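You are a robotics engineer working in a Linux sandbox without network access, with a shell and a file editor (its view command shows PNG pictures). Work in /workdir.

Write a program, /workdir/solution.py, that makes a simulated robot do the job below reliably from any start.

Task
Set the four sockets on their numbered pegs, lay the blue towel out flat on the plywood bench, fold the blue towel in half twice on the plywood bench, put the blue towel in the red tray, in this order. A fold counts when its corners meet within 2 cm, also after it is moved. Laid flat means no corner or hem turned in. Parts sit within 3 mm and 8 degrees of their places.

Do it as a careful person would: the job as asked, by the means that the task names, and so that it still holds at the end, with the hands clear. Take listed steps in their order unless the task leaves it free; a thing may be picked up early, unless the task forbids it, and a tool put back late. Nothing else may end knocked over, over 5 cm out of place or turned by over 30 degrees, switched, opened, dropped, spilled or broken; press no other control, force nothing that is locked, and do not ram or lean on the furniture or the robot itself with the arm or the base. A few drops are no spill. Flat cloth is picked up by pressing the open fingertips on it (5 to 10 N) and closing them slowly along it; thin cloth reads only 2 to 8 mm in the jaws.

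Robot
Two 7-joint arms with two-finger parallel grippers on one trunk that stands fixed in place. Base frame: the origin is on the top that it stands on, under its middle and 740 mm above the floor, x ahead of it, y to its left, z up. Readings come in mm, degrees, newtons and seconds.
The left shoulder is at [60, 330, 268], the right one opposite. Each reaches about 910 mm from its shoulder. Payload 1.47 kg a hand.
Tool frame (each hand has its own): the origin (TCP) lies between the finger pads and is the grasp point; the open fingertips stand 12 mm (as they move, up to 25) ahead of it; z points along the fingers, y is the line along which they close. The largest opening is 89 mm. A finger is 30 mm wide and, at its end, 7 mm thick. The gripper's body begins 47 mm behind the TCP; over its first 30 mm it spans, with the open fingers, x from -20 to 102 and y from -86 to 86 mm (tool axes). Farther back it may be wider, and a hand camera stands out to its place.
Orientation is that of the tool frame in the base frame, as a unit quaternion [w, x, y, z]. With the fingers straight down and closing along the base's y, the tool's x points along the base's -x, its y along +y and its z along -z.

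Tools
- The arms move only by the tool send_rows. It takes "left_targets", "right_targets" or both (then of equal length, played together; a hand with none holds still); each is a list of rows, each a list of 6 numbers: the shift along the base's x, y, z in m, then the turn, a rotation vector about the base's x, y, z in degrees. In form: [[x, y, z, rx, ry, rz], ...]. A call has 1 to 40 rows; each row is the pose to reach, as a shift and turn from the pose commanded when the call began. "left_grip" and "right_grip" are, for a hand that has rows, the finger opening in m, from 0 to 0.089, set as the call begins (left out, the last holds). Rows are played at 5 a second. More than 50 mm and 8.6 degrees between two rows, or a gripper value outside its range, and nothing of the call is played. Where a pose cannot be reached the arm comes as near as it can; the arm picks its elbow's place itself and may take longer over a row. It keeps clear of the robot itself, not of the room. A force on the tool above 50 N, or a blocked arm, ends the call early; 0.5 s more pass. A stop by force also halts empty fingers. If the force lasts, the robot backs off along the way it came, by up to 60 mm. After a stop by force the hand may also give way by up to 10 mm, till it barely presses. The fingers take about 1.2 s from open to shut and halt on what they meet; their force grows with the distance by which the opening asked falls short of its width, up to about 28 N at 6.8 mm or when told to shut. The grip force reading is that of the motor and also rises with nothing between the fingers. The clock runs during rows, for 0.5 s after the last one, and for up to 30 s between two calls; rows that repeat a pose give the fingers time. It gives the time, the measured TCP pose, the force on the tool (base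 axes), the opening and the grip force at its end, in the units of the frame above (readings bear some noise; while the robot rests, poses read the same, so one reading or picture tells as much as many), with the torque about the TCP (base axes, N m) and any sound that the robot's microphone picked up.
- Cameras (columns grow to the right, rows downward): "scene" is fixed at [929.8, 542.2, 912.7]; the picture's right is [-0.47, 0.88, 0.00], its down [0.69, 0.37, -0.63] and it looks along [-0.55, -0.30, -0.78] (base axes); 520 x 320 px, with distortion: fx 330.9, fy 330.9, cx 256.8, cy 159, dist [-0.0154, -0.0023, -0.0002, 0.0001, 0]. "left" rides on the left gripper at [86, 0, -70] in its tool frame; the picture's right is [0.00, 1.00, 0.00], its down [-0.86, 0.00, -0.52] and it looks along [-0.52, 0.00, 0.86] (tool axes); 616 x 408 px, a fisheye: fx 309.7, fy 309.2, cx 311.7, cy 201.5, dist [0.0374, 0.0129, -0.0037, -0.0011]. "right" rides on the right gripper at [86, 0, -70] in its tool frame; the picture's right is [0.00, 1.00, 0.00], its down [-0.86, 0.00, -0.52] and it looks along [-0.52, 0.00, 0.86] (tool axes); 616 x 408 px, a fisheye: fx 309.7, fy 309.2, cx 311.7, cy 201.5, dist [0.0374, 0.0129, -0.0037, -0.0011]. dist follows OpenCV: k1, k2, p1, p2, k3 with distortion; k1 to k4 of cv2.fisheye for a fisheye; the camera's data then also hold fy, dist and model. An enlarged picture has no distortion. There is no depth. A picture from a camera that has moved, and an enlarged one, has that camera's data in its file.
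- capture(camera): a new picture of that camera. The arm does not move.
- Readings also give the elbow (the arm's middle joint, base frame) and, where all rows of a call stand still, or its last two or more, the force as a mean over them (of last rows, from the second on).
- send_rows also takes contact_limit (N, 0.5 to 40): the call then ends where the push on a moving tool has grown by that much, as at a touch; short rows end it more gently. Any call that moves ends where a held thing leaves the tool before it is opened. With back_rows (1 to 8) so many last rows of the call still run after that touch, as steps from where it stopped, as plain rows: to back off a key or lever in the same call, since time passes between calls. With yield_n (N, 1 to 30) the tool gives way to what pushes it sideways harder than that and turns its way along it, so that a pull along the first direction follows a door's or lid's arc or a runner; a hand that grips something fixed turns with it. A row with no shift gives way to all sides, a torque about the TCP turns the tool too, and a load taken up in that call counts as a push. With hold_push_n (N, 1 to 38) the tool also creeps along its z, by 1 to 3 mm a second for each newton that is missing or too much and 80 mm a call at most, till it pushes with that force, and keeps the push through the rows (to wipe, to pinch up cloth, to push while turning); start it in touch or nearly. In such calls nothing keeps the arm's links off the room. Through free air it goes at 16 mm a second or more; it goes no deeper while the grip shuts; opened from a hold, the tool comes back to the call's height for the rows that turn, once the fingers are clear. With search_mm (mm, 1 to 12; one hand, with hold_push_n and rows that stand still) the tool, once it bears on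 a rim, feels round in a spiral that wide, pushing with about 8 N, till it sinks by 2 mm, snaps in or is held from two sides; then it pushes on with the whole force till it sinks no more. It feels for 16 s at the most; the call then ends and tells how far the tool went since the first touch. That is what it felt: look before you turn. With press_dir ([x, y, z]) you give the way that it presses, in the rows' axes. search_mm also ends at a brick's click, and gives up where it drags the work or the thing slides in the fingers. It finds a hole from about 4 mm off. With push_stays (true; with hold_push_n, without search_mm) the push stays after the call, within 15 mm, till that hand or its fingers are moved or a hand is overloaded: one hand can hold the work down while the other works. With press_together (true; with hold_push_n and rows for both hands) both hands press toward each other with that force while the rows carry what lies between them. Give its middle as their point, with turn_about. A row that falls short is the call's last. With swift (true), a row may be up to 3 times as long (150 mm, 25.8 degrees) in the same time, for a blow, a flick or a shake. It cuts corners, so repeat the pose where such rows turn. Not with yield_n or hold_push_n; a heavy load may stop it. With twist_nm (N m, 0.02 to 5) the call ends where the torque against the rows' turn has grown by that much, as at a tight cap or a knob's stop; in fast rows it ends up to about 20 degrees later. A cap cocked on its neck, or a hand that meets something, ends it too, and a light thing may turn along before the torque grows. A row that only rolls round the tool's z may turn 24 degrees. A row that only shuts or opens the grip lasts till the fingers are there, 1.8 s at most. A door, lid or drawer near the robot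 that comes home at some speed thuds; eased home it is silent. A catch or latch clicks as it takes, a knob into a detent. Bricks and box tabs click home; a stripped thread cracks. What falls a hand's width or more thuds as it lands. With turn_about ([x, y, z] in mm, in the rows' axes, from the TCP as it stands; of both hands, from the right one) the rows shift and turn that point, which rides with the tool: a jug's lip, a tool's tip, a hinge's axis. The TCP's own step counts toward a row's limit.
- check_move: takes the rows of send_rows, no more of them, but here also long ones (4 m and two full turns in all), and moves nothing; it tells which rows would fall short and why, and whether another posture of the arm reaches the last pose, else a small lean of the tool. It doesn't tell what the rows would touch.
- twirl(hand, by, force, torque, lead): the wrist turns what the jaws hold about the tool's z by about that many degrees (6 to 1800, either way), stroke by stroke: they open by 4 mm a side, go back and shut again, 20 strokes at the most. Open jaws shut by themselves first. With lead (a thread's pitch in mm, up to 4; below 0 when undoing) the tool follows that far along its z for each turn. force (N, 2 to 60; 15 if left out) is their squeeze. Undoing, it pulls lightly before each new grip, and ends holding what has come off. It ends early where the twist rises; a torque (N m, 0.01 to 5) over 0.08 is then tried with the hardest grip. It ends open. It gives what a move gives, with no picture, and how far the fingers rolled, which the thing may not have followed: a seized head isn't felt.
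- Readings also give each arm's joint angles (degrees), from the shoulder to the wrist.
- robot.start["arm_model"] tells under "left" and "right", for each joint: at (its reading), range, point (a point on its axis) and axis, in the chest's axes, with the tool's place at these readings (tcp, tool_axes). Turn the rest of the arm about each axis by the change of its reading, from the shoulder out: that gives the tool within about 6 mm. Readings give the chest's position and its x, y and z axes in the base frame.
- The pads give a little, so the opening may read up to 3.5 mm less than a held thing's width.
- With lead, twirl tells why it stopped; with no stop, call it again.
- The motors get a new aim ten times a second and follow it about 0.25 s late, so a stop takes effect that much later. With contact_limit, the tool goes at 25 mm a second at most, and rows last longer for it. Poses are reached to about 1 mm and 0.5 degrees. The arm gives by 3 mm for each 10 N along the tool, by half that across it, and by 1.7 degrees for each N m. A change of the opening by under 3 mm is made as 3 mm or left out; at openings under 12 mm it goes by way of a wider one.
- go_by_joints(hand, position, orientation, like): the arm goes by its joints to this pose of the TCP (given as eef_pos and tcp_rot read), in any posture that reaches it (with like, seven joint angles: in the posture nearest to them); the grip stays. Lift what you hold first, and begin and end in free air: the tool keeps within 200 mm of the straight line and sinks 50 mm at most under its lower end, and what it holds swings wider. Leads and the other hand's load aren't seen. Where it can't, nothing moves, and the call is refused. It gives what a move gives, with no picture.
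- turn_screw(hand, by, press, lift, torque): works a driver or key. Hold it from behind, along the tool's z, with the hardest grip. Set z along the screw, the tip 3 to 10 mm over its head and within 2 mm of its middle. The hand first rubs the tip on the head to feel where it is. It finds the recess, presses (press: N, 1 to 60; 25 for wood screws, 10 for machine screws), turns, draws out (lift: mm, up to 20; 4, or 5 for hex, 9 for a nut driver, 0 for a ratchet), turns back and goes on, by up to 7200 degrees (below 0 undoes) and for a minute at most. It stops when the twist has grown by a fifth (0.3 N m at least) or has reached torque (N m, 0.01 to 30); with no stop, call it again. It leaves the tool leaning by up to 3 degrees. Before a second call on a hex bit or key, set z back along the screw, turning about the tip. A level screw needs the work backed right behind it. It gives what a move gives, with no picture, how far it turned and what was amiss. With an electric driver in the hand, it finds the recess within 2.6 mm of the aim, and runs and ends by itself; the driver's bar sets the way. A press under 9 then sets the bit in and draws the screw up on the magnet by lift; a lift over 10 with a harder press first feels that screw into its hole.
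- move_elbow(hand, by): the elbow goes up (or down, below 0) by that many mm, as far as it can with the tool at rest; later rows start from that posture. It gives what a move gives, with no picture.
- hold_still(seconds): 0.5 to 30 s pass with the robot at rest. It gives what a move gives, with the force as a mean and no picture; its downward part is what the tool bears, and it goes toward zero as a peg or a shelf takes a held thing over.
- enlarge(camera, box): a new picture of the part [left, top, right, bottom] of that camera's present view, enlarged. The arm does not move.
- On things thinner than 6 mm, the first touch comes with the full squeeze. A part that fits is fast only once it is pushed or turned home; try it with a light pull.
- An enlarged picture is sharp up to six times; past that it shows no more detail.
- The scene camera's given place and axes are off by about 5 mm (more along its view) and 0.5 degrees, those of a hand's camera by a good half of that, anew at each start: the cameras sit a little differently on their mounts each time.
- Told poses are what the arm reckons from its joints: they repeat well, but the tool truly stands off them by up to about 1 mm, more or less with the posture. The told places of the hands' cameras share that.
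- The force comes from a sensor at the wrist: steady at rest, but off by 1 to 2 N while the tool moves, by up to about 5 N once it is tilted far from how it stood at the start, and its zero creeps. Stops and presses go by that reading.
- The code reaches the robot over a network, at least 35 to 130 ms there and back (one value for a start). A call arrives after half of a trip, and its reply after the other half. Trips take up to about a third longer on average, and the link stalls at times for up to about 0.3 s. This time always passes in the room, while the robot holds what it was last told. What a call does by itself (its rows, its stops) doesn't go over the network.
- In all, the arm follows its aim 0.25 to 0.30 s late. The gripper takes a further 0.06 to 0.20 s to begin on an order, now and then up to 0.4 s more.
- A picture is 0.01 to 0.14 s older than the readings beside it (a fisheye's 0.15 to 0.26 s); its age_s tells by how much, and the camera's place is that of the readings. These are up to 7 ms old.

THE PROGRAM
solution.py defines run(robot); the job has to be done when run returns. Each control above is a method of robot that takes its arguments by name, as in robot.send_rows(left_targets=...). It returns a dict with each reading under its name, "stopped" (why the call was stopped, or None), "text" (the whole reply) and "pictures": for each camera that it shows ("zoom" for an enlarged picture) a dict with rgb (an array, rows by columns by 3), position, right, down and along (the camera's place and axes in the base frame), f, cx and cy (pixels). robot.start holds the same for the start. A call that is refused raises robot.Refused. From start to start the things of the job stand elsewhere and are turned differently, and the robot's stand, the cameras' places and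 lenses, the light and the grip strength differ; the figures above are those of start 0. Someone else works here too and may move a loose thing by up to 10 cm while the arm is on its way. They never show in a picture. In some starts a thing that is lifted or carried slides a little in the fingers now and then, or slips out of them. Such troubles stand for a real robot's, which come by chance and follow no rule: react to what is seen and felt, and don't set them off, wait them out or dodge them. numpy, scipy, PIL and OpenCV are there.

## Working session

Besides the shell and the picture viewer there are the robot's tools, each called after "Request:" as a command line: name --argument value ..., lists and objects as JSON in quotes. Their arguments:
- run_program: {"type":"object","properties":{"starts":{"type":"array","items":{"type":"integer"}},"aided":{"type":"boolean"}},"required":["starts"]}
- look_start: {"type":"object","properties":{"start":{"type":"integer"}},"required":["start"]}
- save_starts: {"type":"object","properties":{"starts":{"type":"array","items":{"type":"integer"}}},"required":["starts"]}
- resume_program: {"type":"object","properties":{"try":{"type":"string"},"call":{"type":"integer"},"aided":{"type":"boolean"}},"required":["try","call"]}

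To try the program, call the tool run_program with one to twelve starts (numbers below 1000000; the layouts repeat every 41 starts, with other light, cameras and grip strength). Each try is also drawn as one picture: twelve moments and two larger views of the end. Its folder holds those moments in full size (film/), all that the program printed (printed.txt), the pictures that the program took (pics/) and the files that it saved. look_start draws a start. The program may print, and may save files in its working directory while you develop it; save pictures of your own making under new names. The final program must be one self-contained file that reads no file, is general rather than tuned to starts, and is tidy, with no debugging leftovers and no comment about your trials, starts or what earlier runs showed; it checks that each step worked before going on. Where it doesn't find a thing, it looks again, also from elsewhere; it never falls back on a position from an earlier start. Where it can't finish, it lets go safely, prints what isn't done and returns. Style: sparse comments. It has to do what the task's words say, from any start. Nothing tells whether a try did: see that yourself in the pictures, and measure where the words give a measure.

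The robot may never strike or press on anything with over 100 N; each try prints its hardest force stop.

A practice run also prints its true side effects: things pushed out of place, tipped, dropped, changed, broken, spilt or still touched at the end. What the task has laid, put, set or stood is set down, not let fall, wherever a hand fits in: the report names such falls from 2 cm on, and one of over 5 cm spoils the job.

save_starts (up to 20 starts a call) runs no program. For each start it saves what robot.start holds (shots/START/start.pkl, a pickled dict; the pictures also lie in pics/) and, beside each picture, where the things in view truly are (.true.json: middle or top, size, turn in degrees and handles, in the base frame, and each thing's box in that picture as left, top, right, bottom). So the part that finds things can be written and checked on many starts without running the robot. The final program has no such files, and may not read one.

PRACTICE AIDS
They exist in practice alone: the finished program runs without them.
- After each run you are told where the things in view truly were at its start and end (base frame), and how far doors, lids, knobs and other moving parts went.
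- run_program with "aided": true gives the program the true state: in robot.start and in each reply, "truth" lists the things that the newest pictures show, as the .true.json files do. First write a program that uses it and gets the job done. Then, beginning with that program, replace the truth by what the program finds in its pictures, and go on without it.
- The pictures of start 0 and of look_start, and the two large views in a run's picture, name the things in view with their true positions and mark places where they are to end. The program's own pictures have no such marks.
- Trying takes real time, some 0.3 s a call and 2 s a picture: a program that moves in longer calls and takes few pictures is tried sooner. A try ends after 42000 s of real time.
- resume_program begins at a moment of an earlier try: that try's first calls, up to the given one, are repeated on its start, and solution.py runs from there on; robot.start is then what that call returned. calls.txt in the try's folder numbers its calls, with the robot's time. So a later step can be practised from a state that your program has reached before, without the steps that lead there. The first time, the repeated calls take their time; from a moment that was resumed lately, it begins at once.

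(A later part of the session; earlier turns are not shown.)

```bash
cd /workdir && sed -n 292,322p src/towel.py; grep -n -A32 "STEP spread" runs/123_start52/log.txt | cut -c1-230 | head -80
```

```text
        if min(map(self.arms.width, grips)) < HELD:
            raise Trouble("the pinch is empty")
        del self.spoilt[-len(grips):]
        return grips

    def touch(self, hand, p):
        halt = self.arms.attempt({hand: [raised(p, -5)]}, contact_limit=4)
        if not halt or "reach" in halt:
            raise Trouble("the fingers met nothing")

    def pluck(self, hand, p):
        """Takes a fold that stands up. Tells whether there was one."""
        self.arms.move(hand, raised(p, 22))
        self.arms.grip(hand, 0)
        return self.arms.width(hand) > HELD

    def pinch(self, poses):
        """Where layers may lie on each other, a light press takes only the top one."""
        arms, layered = self.arms, any(self.holding[hand].opening == PLUCK for hand in poses)
        for opening, press in zip((PINCH, PINCH + 8), (3, 7) if layered else (7, 10)):
            if not poses:
                break
            for hand, p in poses.items():
                arms.move(hand, raised(p, 16), grip=opening)
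                self.touch(hand, p)
            for width, rows in ((opening, 3), (6, 2)):
                arms.grip(list(poses), width, rows=rows, hold_push_n=press, press_dir=[0, 0, -1])
            # Under the full press the jaws may leave out their last step with its squeeze.
            arms.send({hand: [raised(arms.aim[hand], 1.8)] for hand in poses}, {hand: 0 for hand in poses})
            poses = {hand: p for hand, p in poses.items() if arms.width(hand) < HELD}

243:[583.5 #54] STEP spread
244-[587.4 #54 cpu0.0] unwind (right, [ 200. -620.  300.  -60.    0.    0.], (-64, -32, 0, 134, 0, 78, 0)) -> None
245-    {'left': 36.0}  l t 592.0 [167.2 207.2 176.1] [-82.  -0.  23.] F [ 0.   0.5 -0.5] w 36.5 0.1 q [ 24 -55  36 161  12  85 -43] ez 470.9
246-    {'right': 36.0}  r t 597.1 [442.8 -34.6 149.5] [6. 0. 0.] F [ 0.6 -0.2 -0.1] w 36.5 0.0 q [-26  20  68 120 -22  54  48] ez 537.0
247-    {'left': 36.0}  l t 602.4 [137.9 206.3  44. ] [-90.  -0.  24.] F [ 0.1  0.1 -0.5] w 36.5 0.1 q [ 36 -29  41 174  13  54 -30] ez 542.9
248-   HALT stopped in row 2 (left hand): the force on the tool changed by as much as was asked; the commanded pose now lies on the row's line, as far along as th  {'contact_limit': 4} l t 604.1 [138.6 205.8  28.4] [-89.  -0.  24.
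249-    {'right': 36.0}  r t 605.0 [443.7 -35.2  40.4] [6. 0. 0.] F [ 0.5 -0.4  0.5] w 36.5 0.0 q [-13  32  52 123 -38  42  58] ez 499.0
250-   HALT stopped in row 2 (right hand): the force on the tool changed by as much as was asked; the commanded pose now lies on the row's line, as far along as t  {'contact_limit': 4} r t 606.6 [444.  -35.6  26.2] [ 6.  0. -0.] F
251-    {'left': 36.0, 'right': 36.0} {'hold_push_n': 7, 'press_dir': [0, 0, -1]} l t 607.9 [138.7 205.7  28.3] [-89.  -0.  24.] F [-1.   2.8  8.5] w 36.5 0.4 q [ 34 -24  42 174  11  48 -28] ez 552.1
252-    {'left': 36.0, 'right': 36.0} {'hold_push_n': 7, 'press_dir': [0, 0, -1]} r t 607.9 [443.8 -35.1  25.8] [ 6. -0.  0.] F [-0.8 -0.7  7.8] w 35.9 0.7 q [-11  34  50 123 -40  41  60] ez 492.9
253-    {'left': 6, 'right': 6} {'hold_push_n': 7, 'press_dir': [0, 0, -1]} l t 610.7 [139.1 203.8  28.6] [-90.  -0.  24.] F [-1.3 -0.6 10.4] w 6.1 0.0 q [ 34 -24  42 174  11  48 -28] ez 552.1
254-    {'left': 6, 'right': 6} {'hold_push_n': 7, 'press_dir': [0, 0, -1]} r t 610.7 [443.5 -34.4  26.4] [ 6. -0.  0.] F [-0.4 -0.3  6.9] w 6.1 1.7 q [-12  34  50 123 -40  41  60] ez 492.9
255-    {'left': 0, 'right': 0}  l t 612.1 [138.9 203.5  28.6] [-90.  -0.  24.] F [ 3.1 -1.8  1.8] w 1.5 26.9 q [ 34 -24  42 174  12  48 -28] ez 550.7
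256-    {'left': 0, 'right': 0}  r t 612.1 [441.6 -32.9  26.6] [ 6. -0.  0.] F [-1.6  2.4  4.8] w 2.5 27.9 q [-12  34  50 124 -40  40  60] ez 492.9
257-[612.1 #56 cpu0.8] take  -> {left: ([139.4 207.4  27.9 -89.5  -0.2  24. ], Spot), right: ([443.3 -34.9  24.    5.6   0.    0. ], Spot)}
258-   HALT stopped in row 1 (right hand): the force on the tool changed by as much as was asked; the commanded pose now lies on the row's line, as far along as t  {'contact_limit': 2.2} l t 616.8 [135.5 218.4 331.2] [-90.   0.   
259-   HALT stopped in row 1 (right hand): the force on the tool changed by as much as was asked; the commanded pose now lies on the row's line, as far along as t  {'contact_limit': 2.2} r t 616.8 [446.2 -37.6 330.5] [ 6.  0. -0.]
260-     {'contact_limit': 2.2} l t 618.3 [120.4 227.7 334.3] [-90.   0.   0.] F [-0.6 -0.2 -0.6] w 0.0 16.3 q [ 37 -73   7 145   7 108 -48] ez 402.1
261-     {'contact_limit': 2.2} r t 618.3 [461.5 -49.7 334. ] [6. 0. 0.] F [ 0.4 -0.2 -0.1] w 2.1 26.8 q [-37   8  77  97  -8  82  36] ez 556.1
262-[618.3 #56] TROUBLE in spread: the towel slipped
263-    {'left': 30}  l t 619.8 [120.4 227.7 334.2] [-90.   0.   0.] F [-0.5 -0.2 -0.7] w 30.0 0.0 q [ 37 -73   7 145   7 108 -48] ez 402.1
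264-[621.2 #56] STEP gather
265-[621.2 #56] STEP catch
266-    {'left': 89.0}  l t 631.1 [234.7 195.5 345.8] [ 32.   2. -40.] F [-0.4 -0.2 -0.8] w 88.7 0.1 q [-10 -65   0 152  40  98  26] ez 438.8
267-    {'left': 89.0}  l t 636.6 [338.8 164.3 408.3] [ 63. -27. -53.] F [-0.9 -0.1 -0.3] w 88.7 0.1 q [-13 -18   5 120  51 113  60] ez 563.0
268-    {'left': 89.0}  l t 639.4 [401.9 130.4 394. ] [ 33. -50. -33.] F [-0.9 -0.4 -0.2] w 88.7 0.1 q [ -4  14  12  86  40 124  52] ez 539.9
269-[640.5 #59 cpu0.3] find_tail  -> Tail([270.  60. 410.] d1.5 [45 32 -8 37] c21)
270-    TAIL [[280, 72, 412], [299, 58, 454]] hold z 858.0
271-    {'left': 89.0}  l t 642.9 [316.4  93.1 381.6] [ 45. -76. -76.] F [-1.   0.2  0.3] w 88.7 0.1 q [ -8  10  12 126  71 130  45] ez 547.0
272-    {'left': 0}  l t 646.7 [277.8  54.2 426.4] [ 45. -76. -76.] F [-0.5  0.4  0. ] w 2.1 27.9 q [ -6  -1  15 132  80 129  52] ez 561.9
273-[652.9 #59 cpu0.0] level  -> 435.89
274-    {'right': 30}  r t 654.1 [ 300.2 -154.6  340. ] [-90.   0.   0.] F [ 0.5 -0.6  0.1] w 30.0 0.1 q [-53 -71  42 125  43 113  73] ez 401.0
275-[655.8 #59] STEP catch
--
331:[824.8 #69] STEP spread
332-    {'left': 36.0}  l t 828.0 [449.  297.1 150.1] [2. 0. 0.] F [-0.5  0.3 -0.5] w 35.5 0.1 q [-48 -14  52 140  15  50  -5] ez 560.0
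333-    {'right': 36.0}  r t 832.9 [181.   13.3 149.1] [94.  0.  0.] F [0.3 0.  0. ] w 35.5 0.1 q [ 51 -15  19 145   6  49 -29] ez 563.9
334-    {'left': 36.0}  l t 837.6 [452.  299.4  40.6] [2. 0. 0.] F [ 0.2  0.3 -0.6] w 35.5 0.0 q [-48  11  51 144 -18  30  19] ez 549.0
335-   HALT stopped in row 2 (left hand): the force on the tool changed by as much as was asked; the commanded pose now lies on the row's line, as far along as th  {'contact_limit': 4} l t 839.2 [452.1 299.3  26. ] [1. 0. 0.] F [-
336-    {'right': 36.0}  r t 840.3 [181.8  12.1  40. ] [94.  0.  0.] F [ 0.5 -0.3  0.4] w 35.5 0.0 q [ 49   3  21 151  -2  27 -22] ez 558.1
337-   HALT stopped in row 2 (right hand): the force on the tool changed by as much as was asked; the commanded pose now lies on the row's line, as far along as t  {'contact_limit': 4} r t 841.9 [181.9  12.4  26. ] [94. -0. -0.] F
338-    {'left': 36.0, 'right': 36.0} {'hold_push_n': 7, 'press_dir': [0, 0, -1]} l t 843.2 [453.  299.   25.6] [1. 0. 0.] F [-1.2  0.1  7.7] w 35.5 0.6 q [-45  15  46 144 -23  28  23] ez 542.2
339-    {'left': 36.0, 'right': 36.0} {'hold_push_n': 7, 'press_dir': [0, 0, -1]} r t 843.2 [182.1  12.9  25.8] [94. -0. -0.] F [ 0.  -2.1  7.7] w 35.9 0.9 q [ 49   6  21 151  -5  24 -20] ez 555.0
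340-    {'left': 6, 'right': 6} {'hold_push_n': 7, 'press_dir': [0, 0, -1]} l t 845.8 [453.2 298.3  25.8] [ 1. -0.  0.] F [-1.7  0.1  8.4] w 6.1 0.1 q [-45  15  46 144 -23  28  23] ez 542.2
341-    {'left': 6, 'right': 6} {'hold_push_n': 7, 'press_dir': [0, 0, -1]} r t 845.8 [182.3  14.4  26.6] [94.  0.  0.] F [0.8 0.6 6.2] w 6.1 1.1 q [ 49   6  21 151  -6  24 -20] ez 555.0
342-    {'left': 0, 'right': 0}  l t 847.3 [452.1 298.9  26. ] [ 1. -0.  0.] F [-0.6  0.   2.5] w 1.5 27.0 q [-45  14  46 144 -23  28  23] ez 542.9
343-    {'left': 0, 'right': 0}  r t 847.3 [182.8  14.2  26.6] [94.  0.  0.] F [1.6 1.2 3.7] w 2.5 28.2 q [ 49   6  21 151  -5  24 -20] ez 555.0
344-[847.3 #71 cpu1.0] take  -> {left: ([448.8 297.5  24.    1.6   0.    0. ], Spot), right: ([181.8  13.3  24.   94.2  -0.    0. ], Spot)}
345-   HALT stopped in row 1 (right hand): the force on the tool changed by as much as was asked; the commanded pose now lies on the row's line, as far along as t  {'contact_limit': 2.2} l t 851.8 [453.1 300.9 331.8] [2. 0. 0.] F 
346-   HALT stopped in row 1 (right hand): the force on the tool changed by as much as was asked; the commanded pose now lies on the row's line, as far along as t  {'contact_limit': 2.2} r t 851.8 [180.3  10.9 330.5] [94. -0. -0.]
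347-     {'contact_limit': 2.2} l t 853.4 [470.2 316.  333.4] [1. 0. 0.] F [ 0.1  0.3 -1.4] w 0.0 17.8 q [-49 -19  43 113  13  81  -9] ez 557.2
348-     {'contact_limit': 2.2} r t 853.4 [166.3  -2.4 333.7] [94.  0.  0.] F [ 0.7 -0.1 -0.6] w 2.5 27.3 q [ 49 -28  18 124   8  82 -30] ez 551.0
349-[853.4 #71] TROUBLE in spread: the towel slipped
350-    {'left': 30}  l t 854.9 [469.3 315.4 333.3] [1. 0. 0.] F [ 0.   0.5 -0.8] w 30.0 0.0 q [-49 -20  43 113  13  81  -9] ez 557.3
351-[856.3 #71] STEP gather
352-[856.3 #71] STEP catch
353-    {'left': 89.0}  l t 864.7 [434.2 107.  301.1] [ 33. -50. -33.] F [0.1 0.  0.2] w 88.7 0.0 q [-31  30  52  90  25 106  57] ez 503.9
354-    {'left': 89.0}  l t 867.7 [379.4 154.2 350.1] [ 63. -27. -53.] F [-0.6  0.5  0. ] w 88.7 0.1 q [-55 -14  46 120  55 111  50] ez 561.1
355-    {'left': 89.0}  l t 870.5 [319.5 185.7 332.2] [ 93.   3. -60.] F [-0.3  0.3 -0.6] w 88.7 0.2 q [-55 -50  26 150  68 115  57] ez 493.9
356-[871.6 #74 cpu0.3] find_tail  -> Tail([327.  25. 359.] d0.3 [25 16  8 45] c7)
357-    TAIL [[325, 19, 358], [284, 45, 423]] hold z 858.0
358-    {'left': 89.0}  l t 875.2 [382.3  51.6 331.7] [ 30. -94. -54.] F [-0.5  0.5  0.1] w 88.7 0.1 q [-31  52  58 100  48 110  63] ez 424.0
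359-    {'left': 0}  l t 882.3 [336.  24. 376.] [ 30. -94. -54.] F [-0.1  1.   0.2] w 2.5 3.2 q [-36  44  65 109  54 107  62] ez 464.0
360-[888.5 #74 cpu0.0] level  -> 483.45
361-[901.4 #74 cpu1.3] lay  -> Land([340. 160.] 90 n [-1.  0.])
362-[901.4 #74] STEP take_peak
363-    {'right': 30}  r t 903.8 [340.5 -79.1  32.2] [-90.   0.   0.] F [ 0.7 -0.2 -0.2] w 29.6 0.0 q [-12   9  51 149 -16  26 144] ez 552.1
```

```bash
cd /workdir && cat src/arms.py
```

```text
def fingertip(opening):
    return 25 - 13 * (opening / OPEN) ** 2.6


def hand_points(opening):
    """The hand's outside, in tool axes."""
    steps = ((0, 0), (7, 0), (7, 9), (13, 19), (13, 32), (23, 42), (38, 58))
    fingers = [(x, side * (opening / 2 + out), fingertip(opening) - back)
               for x in np.linspace(-15, 15, 5) for out, back in steps for side in (1, -1)]
    blocks = (((-20, 20), (-45, -15, 15, 45), (-47,)), ((-38, 38), (-45, -15, 15, 45), (-70, -100, -150, -210)),
              ((-72,), (-25, 0, 25), (-85, -105, -125)), ((55, 75, 102), (-18, 0, 18), (-52, -85)))
    return np.array(fingers + [p for block in blocks for p in itertools.product(*block)], float)


def hand_gap(a, b):
    if dist(a[:3], b[:3]) > 480:
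        return math.inf
    return spatial.distance.cdist(*(p[:3] + tool_rot(p).apply(hand_points(40)) for p in (a, b))).min()


def turn_rate(a, b):
    """By how much the tool would turn from a to b at its highest rate on the way."""
    rots = [tool_rot(p) for p in np.linspace(a, b, 13)]
    return 12 * math.degrees(max((r * s.inv()).magnitude() for r, s in zip(rots, rots[1:])))


class Arms:
    """Both arms in absolute terms. Yaw is not wrapped, so that it follows the last joint."""

    def __init__(self, robot):
        self.robot = robot
        self.now = {}
        self.aim = {}
        self.moving = False
        self.note(robot.start)
        model = robot.start["arm_model"]
        self.shoulder = {h: np.array(model[h]["point"][0]) + robot.start["chest position"] for h in HANDS}
        for hand in HANDS:
            sign = -np.sign(model[hand]["axis"][0][2])
            self.aim[hand] = pose(self.pos(hand), 0, self.azimuth(hand, self.pos(hand)) + sign * self.joints(hand)[6])
            self.settle(hand)

    def note(self, reply):
        self.now.update({k: v for k, v in reply.items() if k != "pictures"})
        return reply

    def pos(self, hand):
        return np.array(self.now[hand + "_eef_pos"], float)

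    def rot(self, hand):
        w, x, y, z = self.now[hand + "_tcp_rot"]
        return Rotation.from_quat([x, y, z, w])

    def force(self, hand):
        return np.array(self.now[hand + "_wrist_force"], float)

    def width(self, hand):
        return float(self.now[hand + "_grip_width"])

    def joints(self, hand):
        return np.array(self.now[hand + "_joint angles"], float)

    def outward(self, hand, xy):
        return unit(np.asarray(xy[:2]) - self.shoulder[hand][:2])

    def azimuth(self, hand, xy):
        return heading(self.outward(hand, xy))

    def radius(self, hand, xy):
        return dist(xy[:2], self.shoulder[hand][:2])

    def wrist(self, hand, p):
        """Where the wrist comes to stand, from the shoulder."""
        return p[:3] + swing(p[4:]).apply(at(-76 * self.outward(hand, p), 247)) - self.shoulder[hand]

    def stretch(self, hand, p):
        wrist = self.wrist(hand, p)
        if wrist[2] < 0 and math.hypot(*wrist[:2]) < 300:
            wrist[2] = 0
        return float(np.linalg.norm(wrist))

    def twist(self, hand, p):
        """About how far the last joint stands from its middle, with the elbow up."""
        wrist, plain = self.wrist(hand, p), p[3] - self.azimuth(hand, p)
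        span = np.linalg.norm(wrist)
        dip = math.acos(min(1, (span ** 2 + FOREARM ** 2 - UPPER_ARM ** 2) / (2 * FOREARM * span))) - math.asin(wrist[2] / span)
        forearm = at(math.cos(dip) * unit(wrist[:2]), -math.sin(dip))
        return abs(plain + wrap(heading(tool_rot(p).apply(forearm, inverse=True)) - plain))

    def strain(self, hand, p):
        """How awkward a pose is for the arm."""
        twist, stretch = self.twist(hand, p), self.stretch(hand, p)
        apart = min(self.radius(other(hand), p[:3] + swing(p[4:]).apply(UP * back)) for back in (80, 247))
        if twist > 205 or not 130 < stretch < 665 or apart < 228 or abs(heading(self.wrist(hand, p))) > 135:
            return math.inf
        excess = ((twist - 150) / 8, (190 - stretch) / 25, (stretch - 570) / 40, (280 - apart) / 30)
        return (twist / 100) ** 2 + sum(max(0, e) ** 2 for e in excess) + math.hypot(*p[4:]) / 30

    def reaching(self, hand, xy, z, yaw=None):
        """Fingers as nearly down as the arm's length allows."""
        yaw = self.aim[hand][3] if yaw is None else yaw
        out = self.outward(hand, xy)
        sense = 1 if self.stretch(hand, pose(xy, z, yaw)) > 400 else -1
        for lean in range(0, 64, 3):
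            p = pose(xy, z, yaw, sense * lean * out)
            if 190 < self.stretch(hand, p) < 620:
                break
        return p

    def settle(self, hand):
        """Take the measured pose as the commanded one."""
        self.aim[hand] = pose_of(self.pos(hand), self.rot(hand), self.aim[hand][3])

    def easy_yaw(self, hand, xy, yaw, period=360.0):
        """The equivalent of yaw that keeps the last joint nearest its middle."""
        middle = self.azimuth(hand, xy)
        return middle + wrap(yaw - middle, period)

    def here(self, hand, xy=None, z=None, yaw=None, lean=None):
        now = self.aim[hand]
        return pose(now if xy is None else xy, now[2] if z is None else z,
                    now[3] if yaw is None else yaw, now[4:] if lean is None else lean)

    def rows(self, hand, poses):
        """Past half a turn the rotation vector grows on instead of flipping."""
        start, turn, rows = self.aim[hand], np.zeros(3), []
        for p in poses:
            short = (tool_rot(p) * tool_rot(start).inv()).as_rotvec(degrees=True)
            turn = min(short, short - 360 * unit(short), key=lambda v: dist(v, turn))
            rows.append(np.r_[(p[:3] - start[:3]) / 1000, turn].tolist())
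        return rows

    def send(self, tracks, grips=None, **options):
        """One call; tracks maps a hand to its poses, row by row. Tells whether it was cut short."""
        for hand, poses in tracks.items():
            options[hand + "_targets"] = self.rows(hand, poses)
        for hand, opening in (grips or {}).items():
            options[hand + "_grip"] = float(np.clip(opening, 0, OPEN)) / 1000
        try:
            reply = self.note(self.robot.send_rows(**options))
        except self.robot.Refused as refusal:
            raise Trouble("a move was refused") from refusal
        self.moving = True
        halt = reply["stopped"] or next((key for key in reply if "out of reach" in key), None)
        for hand, poses in tracks.items():
            self.aim[hand] = np.array(poses[-1], float)
            if halt or "hold_push_n" in options:
                self.settle(hand)
        return halt

    def tracks(self, ways, speed):
        """Rows through the way points of each hand, leg by leg in step."""
        here = {h: self.aim[h] for h in ways}
        tracks = {h: [] for h in ways}
        for leg in range(len(next(iter(ways.values())))):
            count = 0
            for h in ways:
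                step = ways[h][leg] - here[h]
                sinking = step[2] < 0 and ways[h][leg][2] < 130
                count = max(count, math.ceil(np.linalg.norm(step[:3]) / min(speed / 5, 48) - 0.01),
                            math.ceil(-step[2] / 18 - 0.01) * sinking,
                            math.ceil(turn_rate(here[h], ways[h][leg]) / 8.3 - 0.01))
            for h in ways:
                tracks[h] += list(np.linspace(here[h], ways[h][leg], count + 1)[1:])
                here[h] = ways[h][leg]
        return {h: t or [ways[h][-1]] for h, t in tracks.items()}

    def way(self, hand, goal, z, start=None):
        """Up to height z, round the arm's own foot, and down."""
        start = self.aim[hand] if start is None else start
        a, b = raised(start, max(0, z - start[2])), raised(goal, max(0, z - goal[2]))
        points, first, last = [a], self.azimuth(hand, a), self.azimuth(hand, b)
        nearest = min(self.radius(hand, p) for p in np.linspace(a, b, 11))
        if nearest < 220 and abs(last - first) > 30:
            for share in np.linspace(0, 1, 2 + int(abs(last - first) / 30))[1:-1]:
                radius = max(230, (1 - share) * self.radius(hand, a) + share * self.radius(hand, b))
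                xy = self.shoulder[hand][:2] + radius * toward(first + share * (last - first))
                points.append(np.r_[xy, (a + share * (b - a))[2:]])
        return points + [b, goal]

    def withdraw(self, hand, z):
        """Up to height z; where that is barred, back along the fingers or away from the robot."""
        for _ in range(4):
            p = self.aim[hand]
            if p[2] > z - 3 or not self.attempt({hand: [self.here(hand, z=z)]}):
                return
            p = self.aim[hand]
            for way in (swing(p[4:]).apply(UP), at(unit(p[:2]), 1), at(self.outward(hand, p), 1),
                        at(self.outward(other(hand), p), 0.3)):
                steps = [p + np.r_[d * way, 0, 0, 0] for d in (10, 20, 30)]
                if self.possible({hand: steps}) and not self.attempt({hand: steps[-1:]}):
                    break

    def astray(self, hand):
        """Whether the upper arm has rolled so far that rows may soon lead nowhere."""
        return abs(self.joints(hand)[2]) > 65

    def lift_elbow(self, hand):
        if self.astray(hand):
            with contextlib.suppress(self.robot.Refused):
                self.note(self.robot.move_elbow(hand=hand, by=200))

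    def unwind(self, hand, goal, like):
        self.withdraw(hand, 220)
        x, y, z, w = tool_rot(goal).as_quat()
        try:
            self.note(self.robot.go_by_joints(hand=hand, position=goal[:3].tolist(), orientation=[w, x, y, z], like=like))
        except self.robot.Refused:
            return
        self.aim[hand], self.moving = goal, True
        self.settle(hand)

    def clashes(self, tracks):
        """Whether these rows bring one hand against the other."""
        least = min(12, hand_gap(*self.aim.values()) - 2)
        return any(hand_gap(*row) < least for row in zip(*(tracks.get(h, itertools.repeat(self.aim[h])) for h in HANDS)))

    def possible(self, ways):
        if self.clashes(self.tracks(ways, 240)):
            return False
        here = {h: self.aim[h] for h in ways}
        tracks = {h: [] for h in ways}
        for leg in zip(*ways.values()):
            if all(np.allclose(p, here[h]) for h, p in zip(ways, leg)):
                continue
            count = 1 + int(max(np.abs(p - here[h])[3:].sum() for h, p in zip(ways, leg)) / 60)
            for h, p in zip(ways, leg):
                tracks[h] += list(np.linspace(here[h], p, count + 1)[1:])
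                here[h] = p
        if not any(tracks.values()):
            return True
        picks = np.unique(np.linspace(0, max(map(len, tracks.values())) - 1, 40).round().astype(int))
        try:
            reply = self.robot.check_move(**{h + "_targets": self.rows(h, np.array(t)[picks]) for h, t in tracks.items()})
        except self.robot.Refused:
            return False
        return not any("fall short" in key for key in reply)

    def attempt(self, ways, speed=240.0, grips=None, **options):
        tracks = self.tracks(ways, speed)
        if self.clashes(tracks):
            return "the hands would touch"
        while True:
            total = len(next(iter(tracks.values())))
            count = 1
            while count < min(40, total) and all(
                    np.abs(t[count][3:] - self.aim[h][3:]).sum() < 170 for h, t in tracks.items()):
                count += 1
            halt = self.send({h: t[:count] for h, t in tracks.items()}, grips, **options)
            if halt or count == total:
                return halt
            tracks, grips = {h: t[count:] for h, t in tracks.items()}, None

    def follow(self, ways, **options):
        halt = self.attempt(ways, **options)
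        if halt:
            raise Trouble("a move was cut short: " + halt)

    def move(self, hand, *way, grip=None, **options):
        self.follow({hand: list(way)}, grips=None if grip is None else {hand: grip}, **options)

    def grip(self, hands, opening, rows=1, **options):
        hands = [hands] if isinstance(hands, str) else hands
        self.send({h: [self.aim[h]] * rows for h in hands}, {h: opening for h in hands}, **options)

    def wait(self, seconds):
        self.note(self.robot.hold_still(seconds=seconds))
        self.moving = False
```

```bash
cd /workdir && for s in 45 46 64; do grep -A60 "STEP stow" runs/123_start$s/log.txt | grep -B8 -A9 preslip | cut -c1-200; done; ls runs/123_start45/pics | grep zoom | tail -12;  ls runs/123_start46/pics | grep zoom | tail -4; ls runs/123_start64/pics | grep zoom | tail -4
```

```text
    {'left': np.int64(22)}  l t 711.6 [606.1   1.6  29.2] [-25.  21.  45.] F [-0.1 -0.1 -1. ] w 22.1 0.0 q [-108  -78  126   60    6   75   17] ez 301.0
LOW ELBOW left [189.1, 64.0, 301.0] [-107.7  -77.5  126.3   59.7    5.9   74.6   16.9]
    {'left': np.int64(0)}  l t 713.0 [603.8  -5.   21.2] [-25.  21.  45.] F [ 0.2 -0.2 -0.6] w 4.1 27.9 q [-108  -79  127   57    6   76   18] ez 293.9
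LOW ELBOW left [191.9, 64.1, 293.9] [-108.3  -78.9  126.7   57.4    6.3   75.6   17.7]
s towel [[593, -8, 27], [605, 1, 15], [593, -7, 29], [605, 0, 18]] 0.25 29.0
   bite T [[593, -8, 27], [605, 1, 15], [593, -7, 29], [605, 0, 18]] 0.25 29.0 01,23,03,12,02,13: [19, 18, 17, 20, 2, 3]
   REL (out,n) nearUp nearLow farLow farUp [[-7, 2], [7, -2], [-7, 1], [7, -1]] MAX 20
s towel [[456, 493, 49], [464, 508, 39], [456, 491, 49], [464, 503, 39]] 0.25 49.0
   preslip T [[456, 493, 49], [464, 508, 39], [456, 491, 49], [464, 503, 39]] 0.25 49.0 01,23,03,12,02,13: [20, 18, 16, 21, 2, 5]
   REL (out,n) nearUp nearLow farLow farUp [[6, -6], [-3, 5], [4, -6], [-8, 7]] MAX 21
    {'left': 12}  l t 727.3 [461.9 505.   49. ] [112.  46.  19.] F [-0.2 -0.1 -1.5] w 11.9 0.1 q [-168  -36  140  161  -16  -63  115] ez 480.0
s towel [[443, 487, 8], [456, 503, 11], [438, 481, 5], [449, 497, 6]] 0.26 28.0
   carry T [[443, 487, 8], [456, 503, 11], [438, 481, 5], [449, 497, 6]] 0.26 28.0 01,23,03,12,02,13: [21, 19, 12, 29, 8, 10]
   REL (out,n) nearUp nearLow farLow farUp [[7, -12], [-4, 4], [3, -5], [-7, 13]] MAX 29
[736.8 #66 cpu0.0] unwind (left, [200. 620. 300.  60.   0.   0.], (-64, -32, 0, 134, 0, 78, 0)) -> None
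    {'left': 89.0}  l t 740.2 [528.2 413.7 269.2] [45. 11. 11.] F [-0.2 -0.4 -1.1] w 88.7 0.0 q [-47 -12  38 124  -2  52  38] ez 563.2
[741.5 #67] LOOK Sheet(area 26.1 box 232x158 hid 0 ([609. 341.] a90 f3) ([707. 444.] a89 f4) ([542. 601.] a86 f3) ([444. 483.] a87 f6)) misfit [141, 58, 6] faults [17.3 17.2 16.5 16.5]
 T [[443, 487, 8], [456, 503, 11], [438, 481, 5], [449, 497, 6]] 0.26 28.0 01,23,03,12,02,13: [21, 19, 12, 29, 8, 10]
    {'left': np.int64(22)}  l t 482.5 [624.1  21.5  27.6] [-205.   21.   45.] F [-0.1  0.3  0.2] w 22.0 0.1 q [  26   71   38   57  -79   97 -136] ez 327.2
LOW ELBOW left [305.7, 174.0, 327.2] [  26.    70.6   38.4   57.4  -78.9   97.1 -136.3]
    {'left': np.int64(0)}  l t 483.9 [621.3  14.6  19.4] [-205.   21.   45.] F [0.6 0.6 0.3] w 4.4 20.2 q [  27   72   38   55  -79   97 -136] ez 318.1
LOW ELBOW left [304.0, 167.0, 318.1] [  27.4   72.2   38.    55.3  -78.9   97.1 -136.3]
s towel [[616, 13, 24], [630, 23, 10], [611, 9, 26], [623, 18, 15]] 0.25 27.0
   bite T [[616, 13, 24], [630, 23, 10], [611, 9, 26], [623, 18, 15]] 0.25 27.0 01,23,03,12,02,13: [22, 19, 12, 29, 7, 10]
   REL (out,n) nearUp nearLow farLow farUp [[-5, 1], [12, -2], [-11, 2], [4, -1]] MAX 29
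s towel [[527, 498, 44], [535, 515, 32], [523, 499, 49], [530, 511, 39]] 0.25 49.0
   preslip T [[527, 498, 44], [535, 515, 32], [523, 499, 49], [530, 511, 39]] 0.25 49.0 01,23,03,12,02,13: [22, 17, 14, 26, 6, 9]
   REL (out,n) nearUp nearLow farLow farUp [[6, -5], [-6, 10], [4, -8], [-4, 3]] MAX 26
    {'left': 12}  l t 498.7 [531.  507.5  46.8] [-60.  43.  25.] F [0.  0.2 0.4] w 12.3 0.1 q [ -62   22   40  138 -152   30   58] ez 525.0
s towel [[513, 488, 5], [525, 509, 7], [512, 488, 7], [523, 507, 9]] 0.26 30.0
   carry T [[513, 488, 5], [525, 509, 7], [512, 488, 7], [523, 507, 9]] 0.26 30.0 01,23,03,12,02,13: [24, 22, 22, 25, 2, 3]
   REL (out,n) nearUp nearLow farLow farUp [[6, -9], [-6, 11], [6, -10], [-6, 8]] MAX 25
    {'left': 89.0}  l t 505.9 [604.7 431.4 268.1] [45. 11. 11.] F [-0.1  0.4  0.8] w 88.7 0.1 q [-23   6  17 108 -14  55  46] ez 554.3
[507.0 #48] LOOK Sheet(area 25.5 box 228x154 hid 0 ([701. 368.] a95 f3) ([780. 486.] a90 f3) ([597. 612.] a85 f5) ([518. 489.] a93 f7)) misfit [138, 55, 5] faults [17.1 17.  16.9 17. ]
 T [[513, 488, 5], [525, 509, 7], [512, 488, 7], [523, 507, 9]] 0.26 30.0 01,23,03,12,02,13: [24, 22, 22, 25, 2, 3]
   REL (out,n) nearUp nearLow farLow farUp [[6, -9], [-6, 11], [6, -10], [-6, 8]] MAX 25
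    {'left': np.int64(22)}  l t 580.8 [625.2  22.   27.5] [-205.   21.   45.] F [ 0.3 -0.2 -1.5] w 22.1 0.1 q [  26   71   38   56  -78   97 -137] ez 325.1
LOW ELBOW left [306.1, 172.0, 325.1] [  26.4   70.9   37.8   56.5  -78.5   97.1 -137. ]
    {'left': np.int64(0)}  l t 582.1 [622.6  15.1  19.4] [-205.   21.   45.] F [ 0.7 -0.2 -1.3] w 4.3 25.2 q [  28   72   37   54  -78   97 -137] ez 315.9
LOW ELBOW left [303.1, 164.9, 315.9] [  27.9   72.5   37.3   54.3  -78.5   97.2 -136.9]
s towel [[606, 12, 27], [613, 23, 18], [612, 13, 22], [617, 14, 21]] 0.24 27.0
   bite T [[606, 12, 27], [613, 23, 18], [612, 13, 22], [617, 14, 21]] 0.24 27.0 01,23,03,12,02,13: [16, 5, 13, 11, 8, 10]
   REL (out,n) nearUp nearLow farLow farUp [[-7, 2], [6, 5], [-2, -2], [2, -5]] MAX 16
s towel [[502, 498, 49], [511, 505, 38], [501, 506, 47], [500, 511, 44]] 0.25 49.0
   preslip T [[502, 498, 49], [511, 505, 38], [501, 506, 47], [500, 511, 44]] 0.25 49.0 01,23,03,12,02,13: [16, 6, 14, 13, 8, 14]
   REL (out,n) nearUp nearLow farLow farUp [[4, -6], [5, 6], [-2, -1], [-7, 1]] MAX 16
    {'left': 12}  l t 598.2 [502.2 516.3  46.9] [-44.  35.  36.] F [ 0.2  0.  -2.1] w 12.5 0.0 q [ -51   17   32  142 -132   36   59] ez 535.8
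s towel [[489, 486, 8], [486, 490, 5], [491, 497, 12], [490, 499, 12]] 0.26 21.0
   carry T [[489, 486, 8], [486, 490, 5], [491, 497, 12], [490, 499, 12]] 0.26 21.0 01,23,03,12,02,13: [6, 2, 14, 11, 12, 12]
   REL (out,n) nearUp nearLow farLow farUp [[5, -5], [0, -4], [-2, 4], [-4, 5]] MAX 14
    {'left': 89.0}  l t 604.6 [593.1 464.2 267.9] [60.  8. 14.] F [ 0.5 -0.1 -0.8] w 88.8 0.0 q [-36   7  28 106 -19  59  60] ez 552.9
[605.7 #56] LOOK Sheet(area 25.4 box 232x148 hid 0 ([699. 410.] a89 f3) ([752. 544.] a88 f5) ([543. 627.] a86 f6) ([491. 491.] a87 f6)) misfit [136, 53, 4] faults [16.9 16.9 16.8 16.8]
 T [[489, 486, 8], [486, 490, 5], [491, 497, 12], [490, 499, 12]] 0.26 21.0 01,23,03,12,02,13: [6, 2, 14, 11, 12, 12]
   REL (out,n) nearUp nearLow farLow farUp [[5, -5], [0, -4], [-2, 4], [-4, 5]] MAX 14
435_zoom.json
435_zoom.png
441_zoom.json
441_zoom.png
477_zoom.json
477_zoom.png
483_zoom.json
483_zoom.png
487_zoom.json
487_zoom.png
628_zoom.json
628_zoom.png
349_zoom.json
349_zoom.png
353_zoom.json
353_zoom.png
417_zoom.json
417_zoom.png
421_zoom.json
421_zoom.png
```

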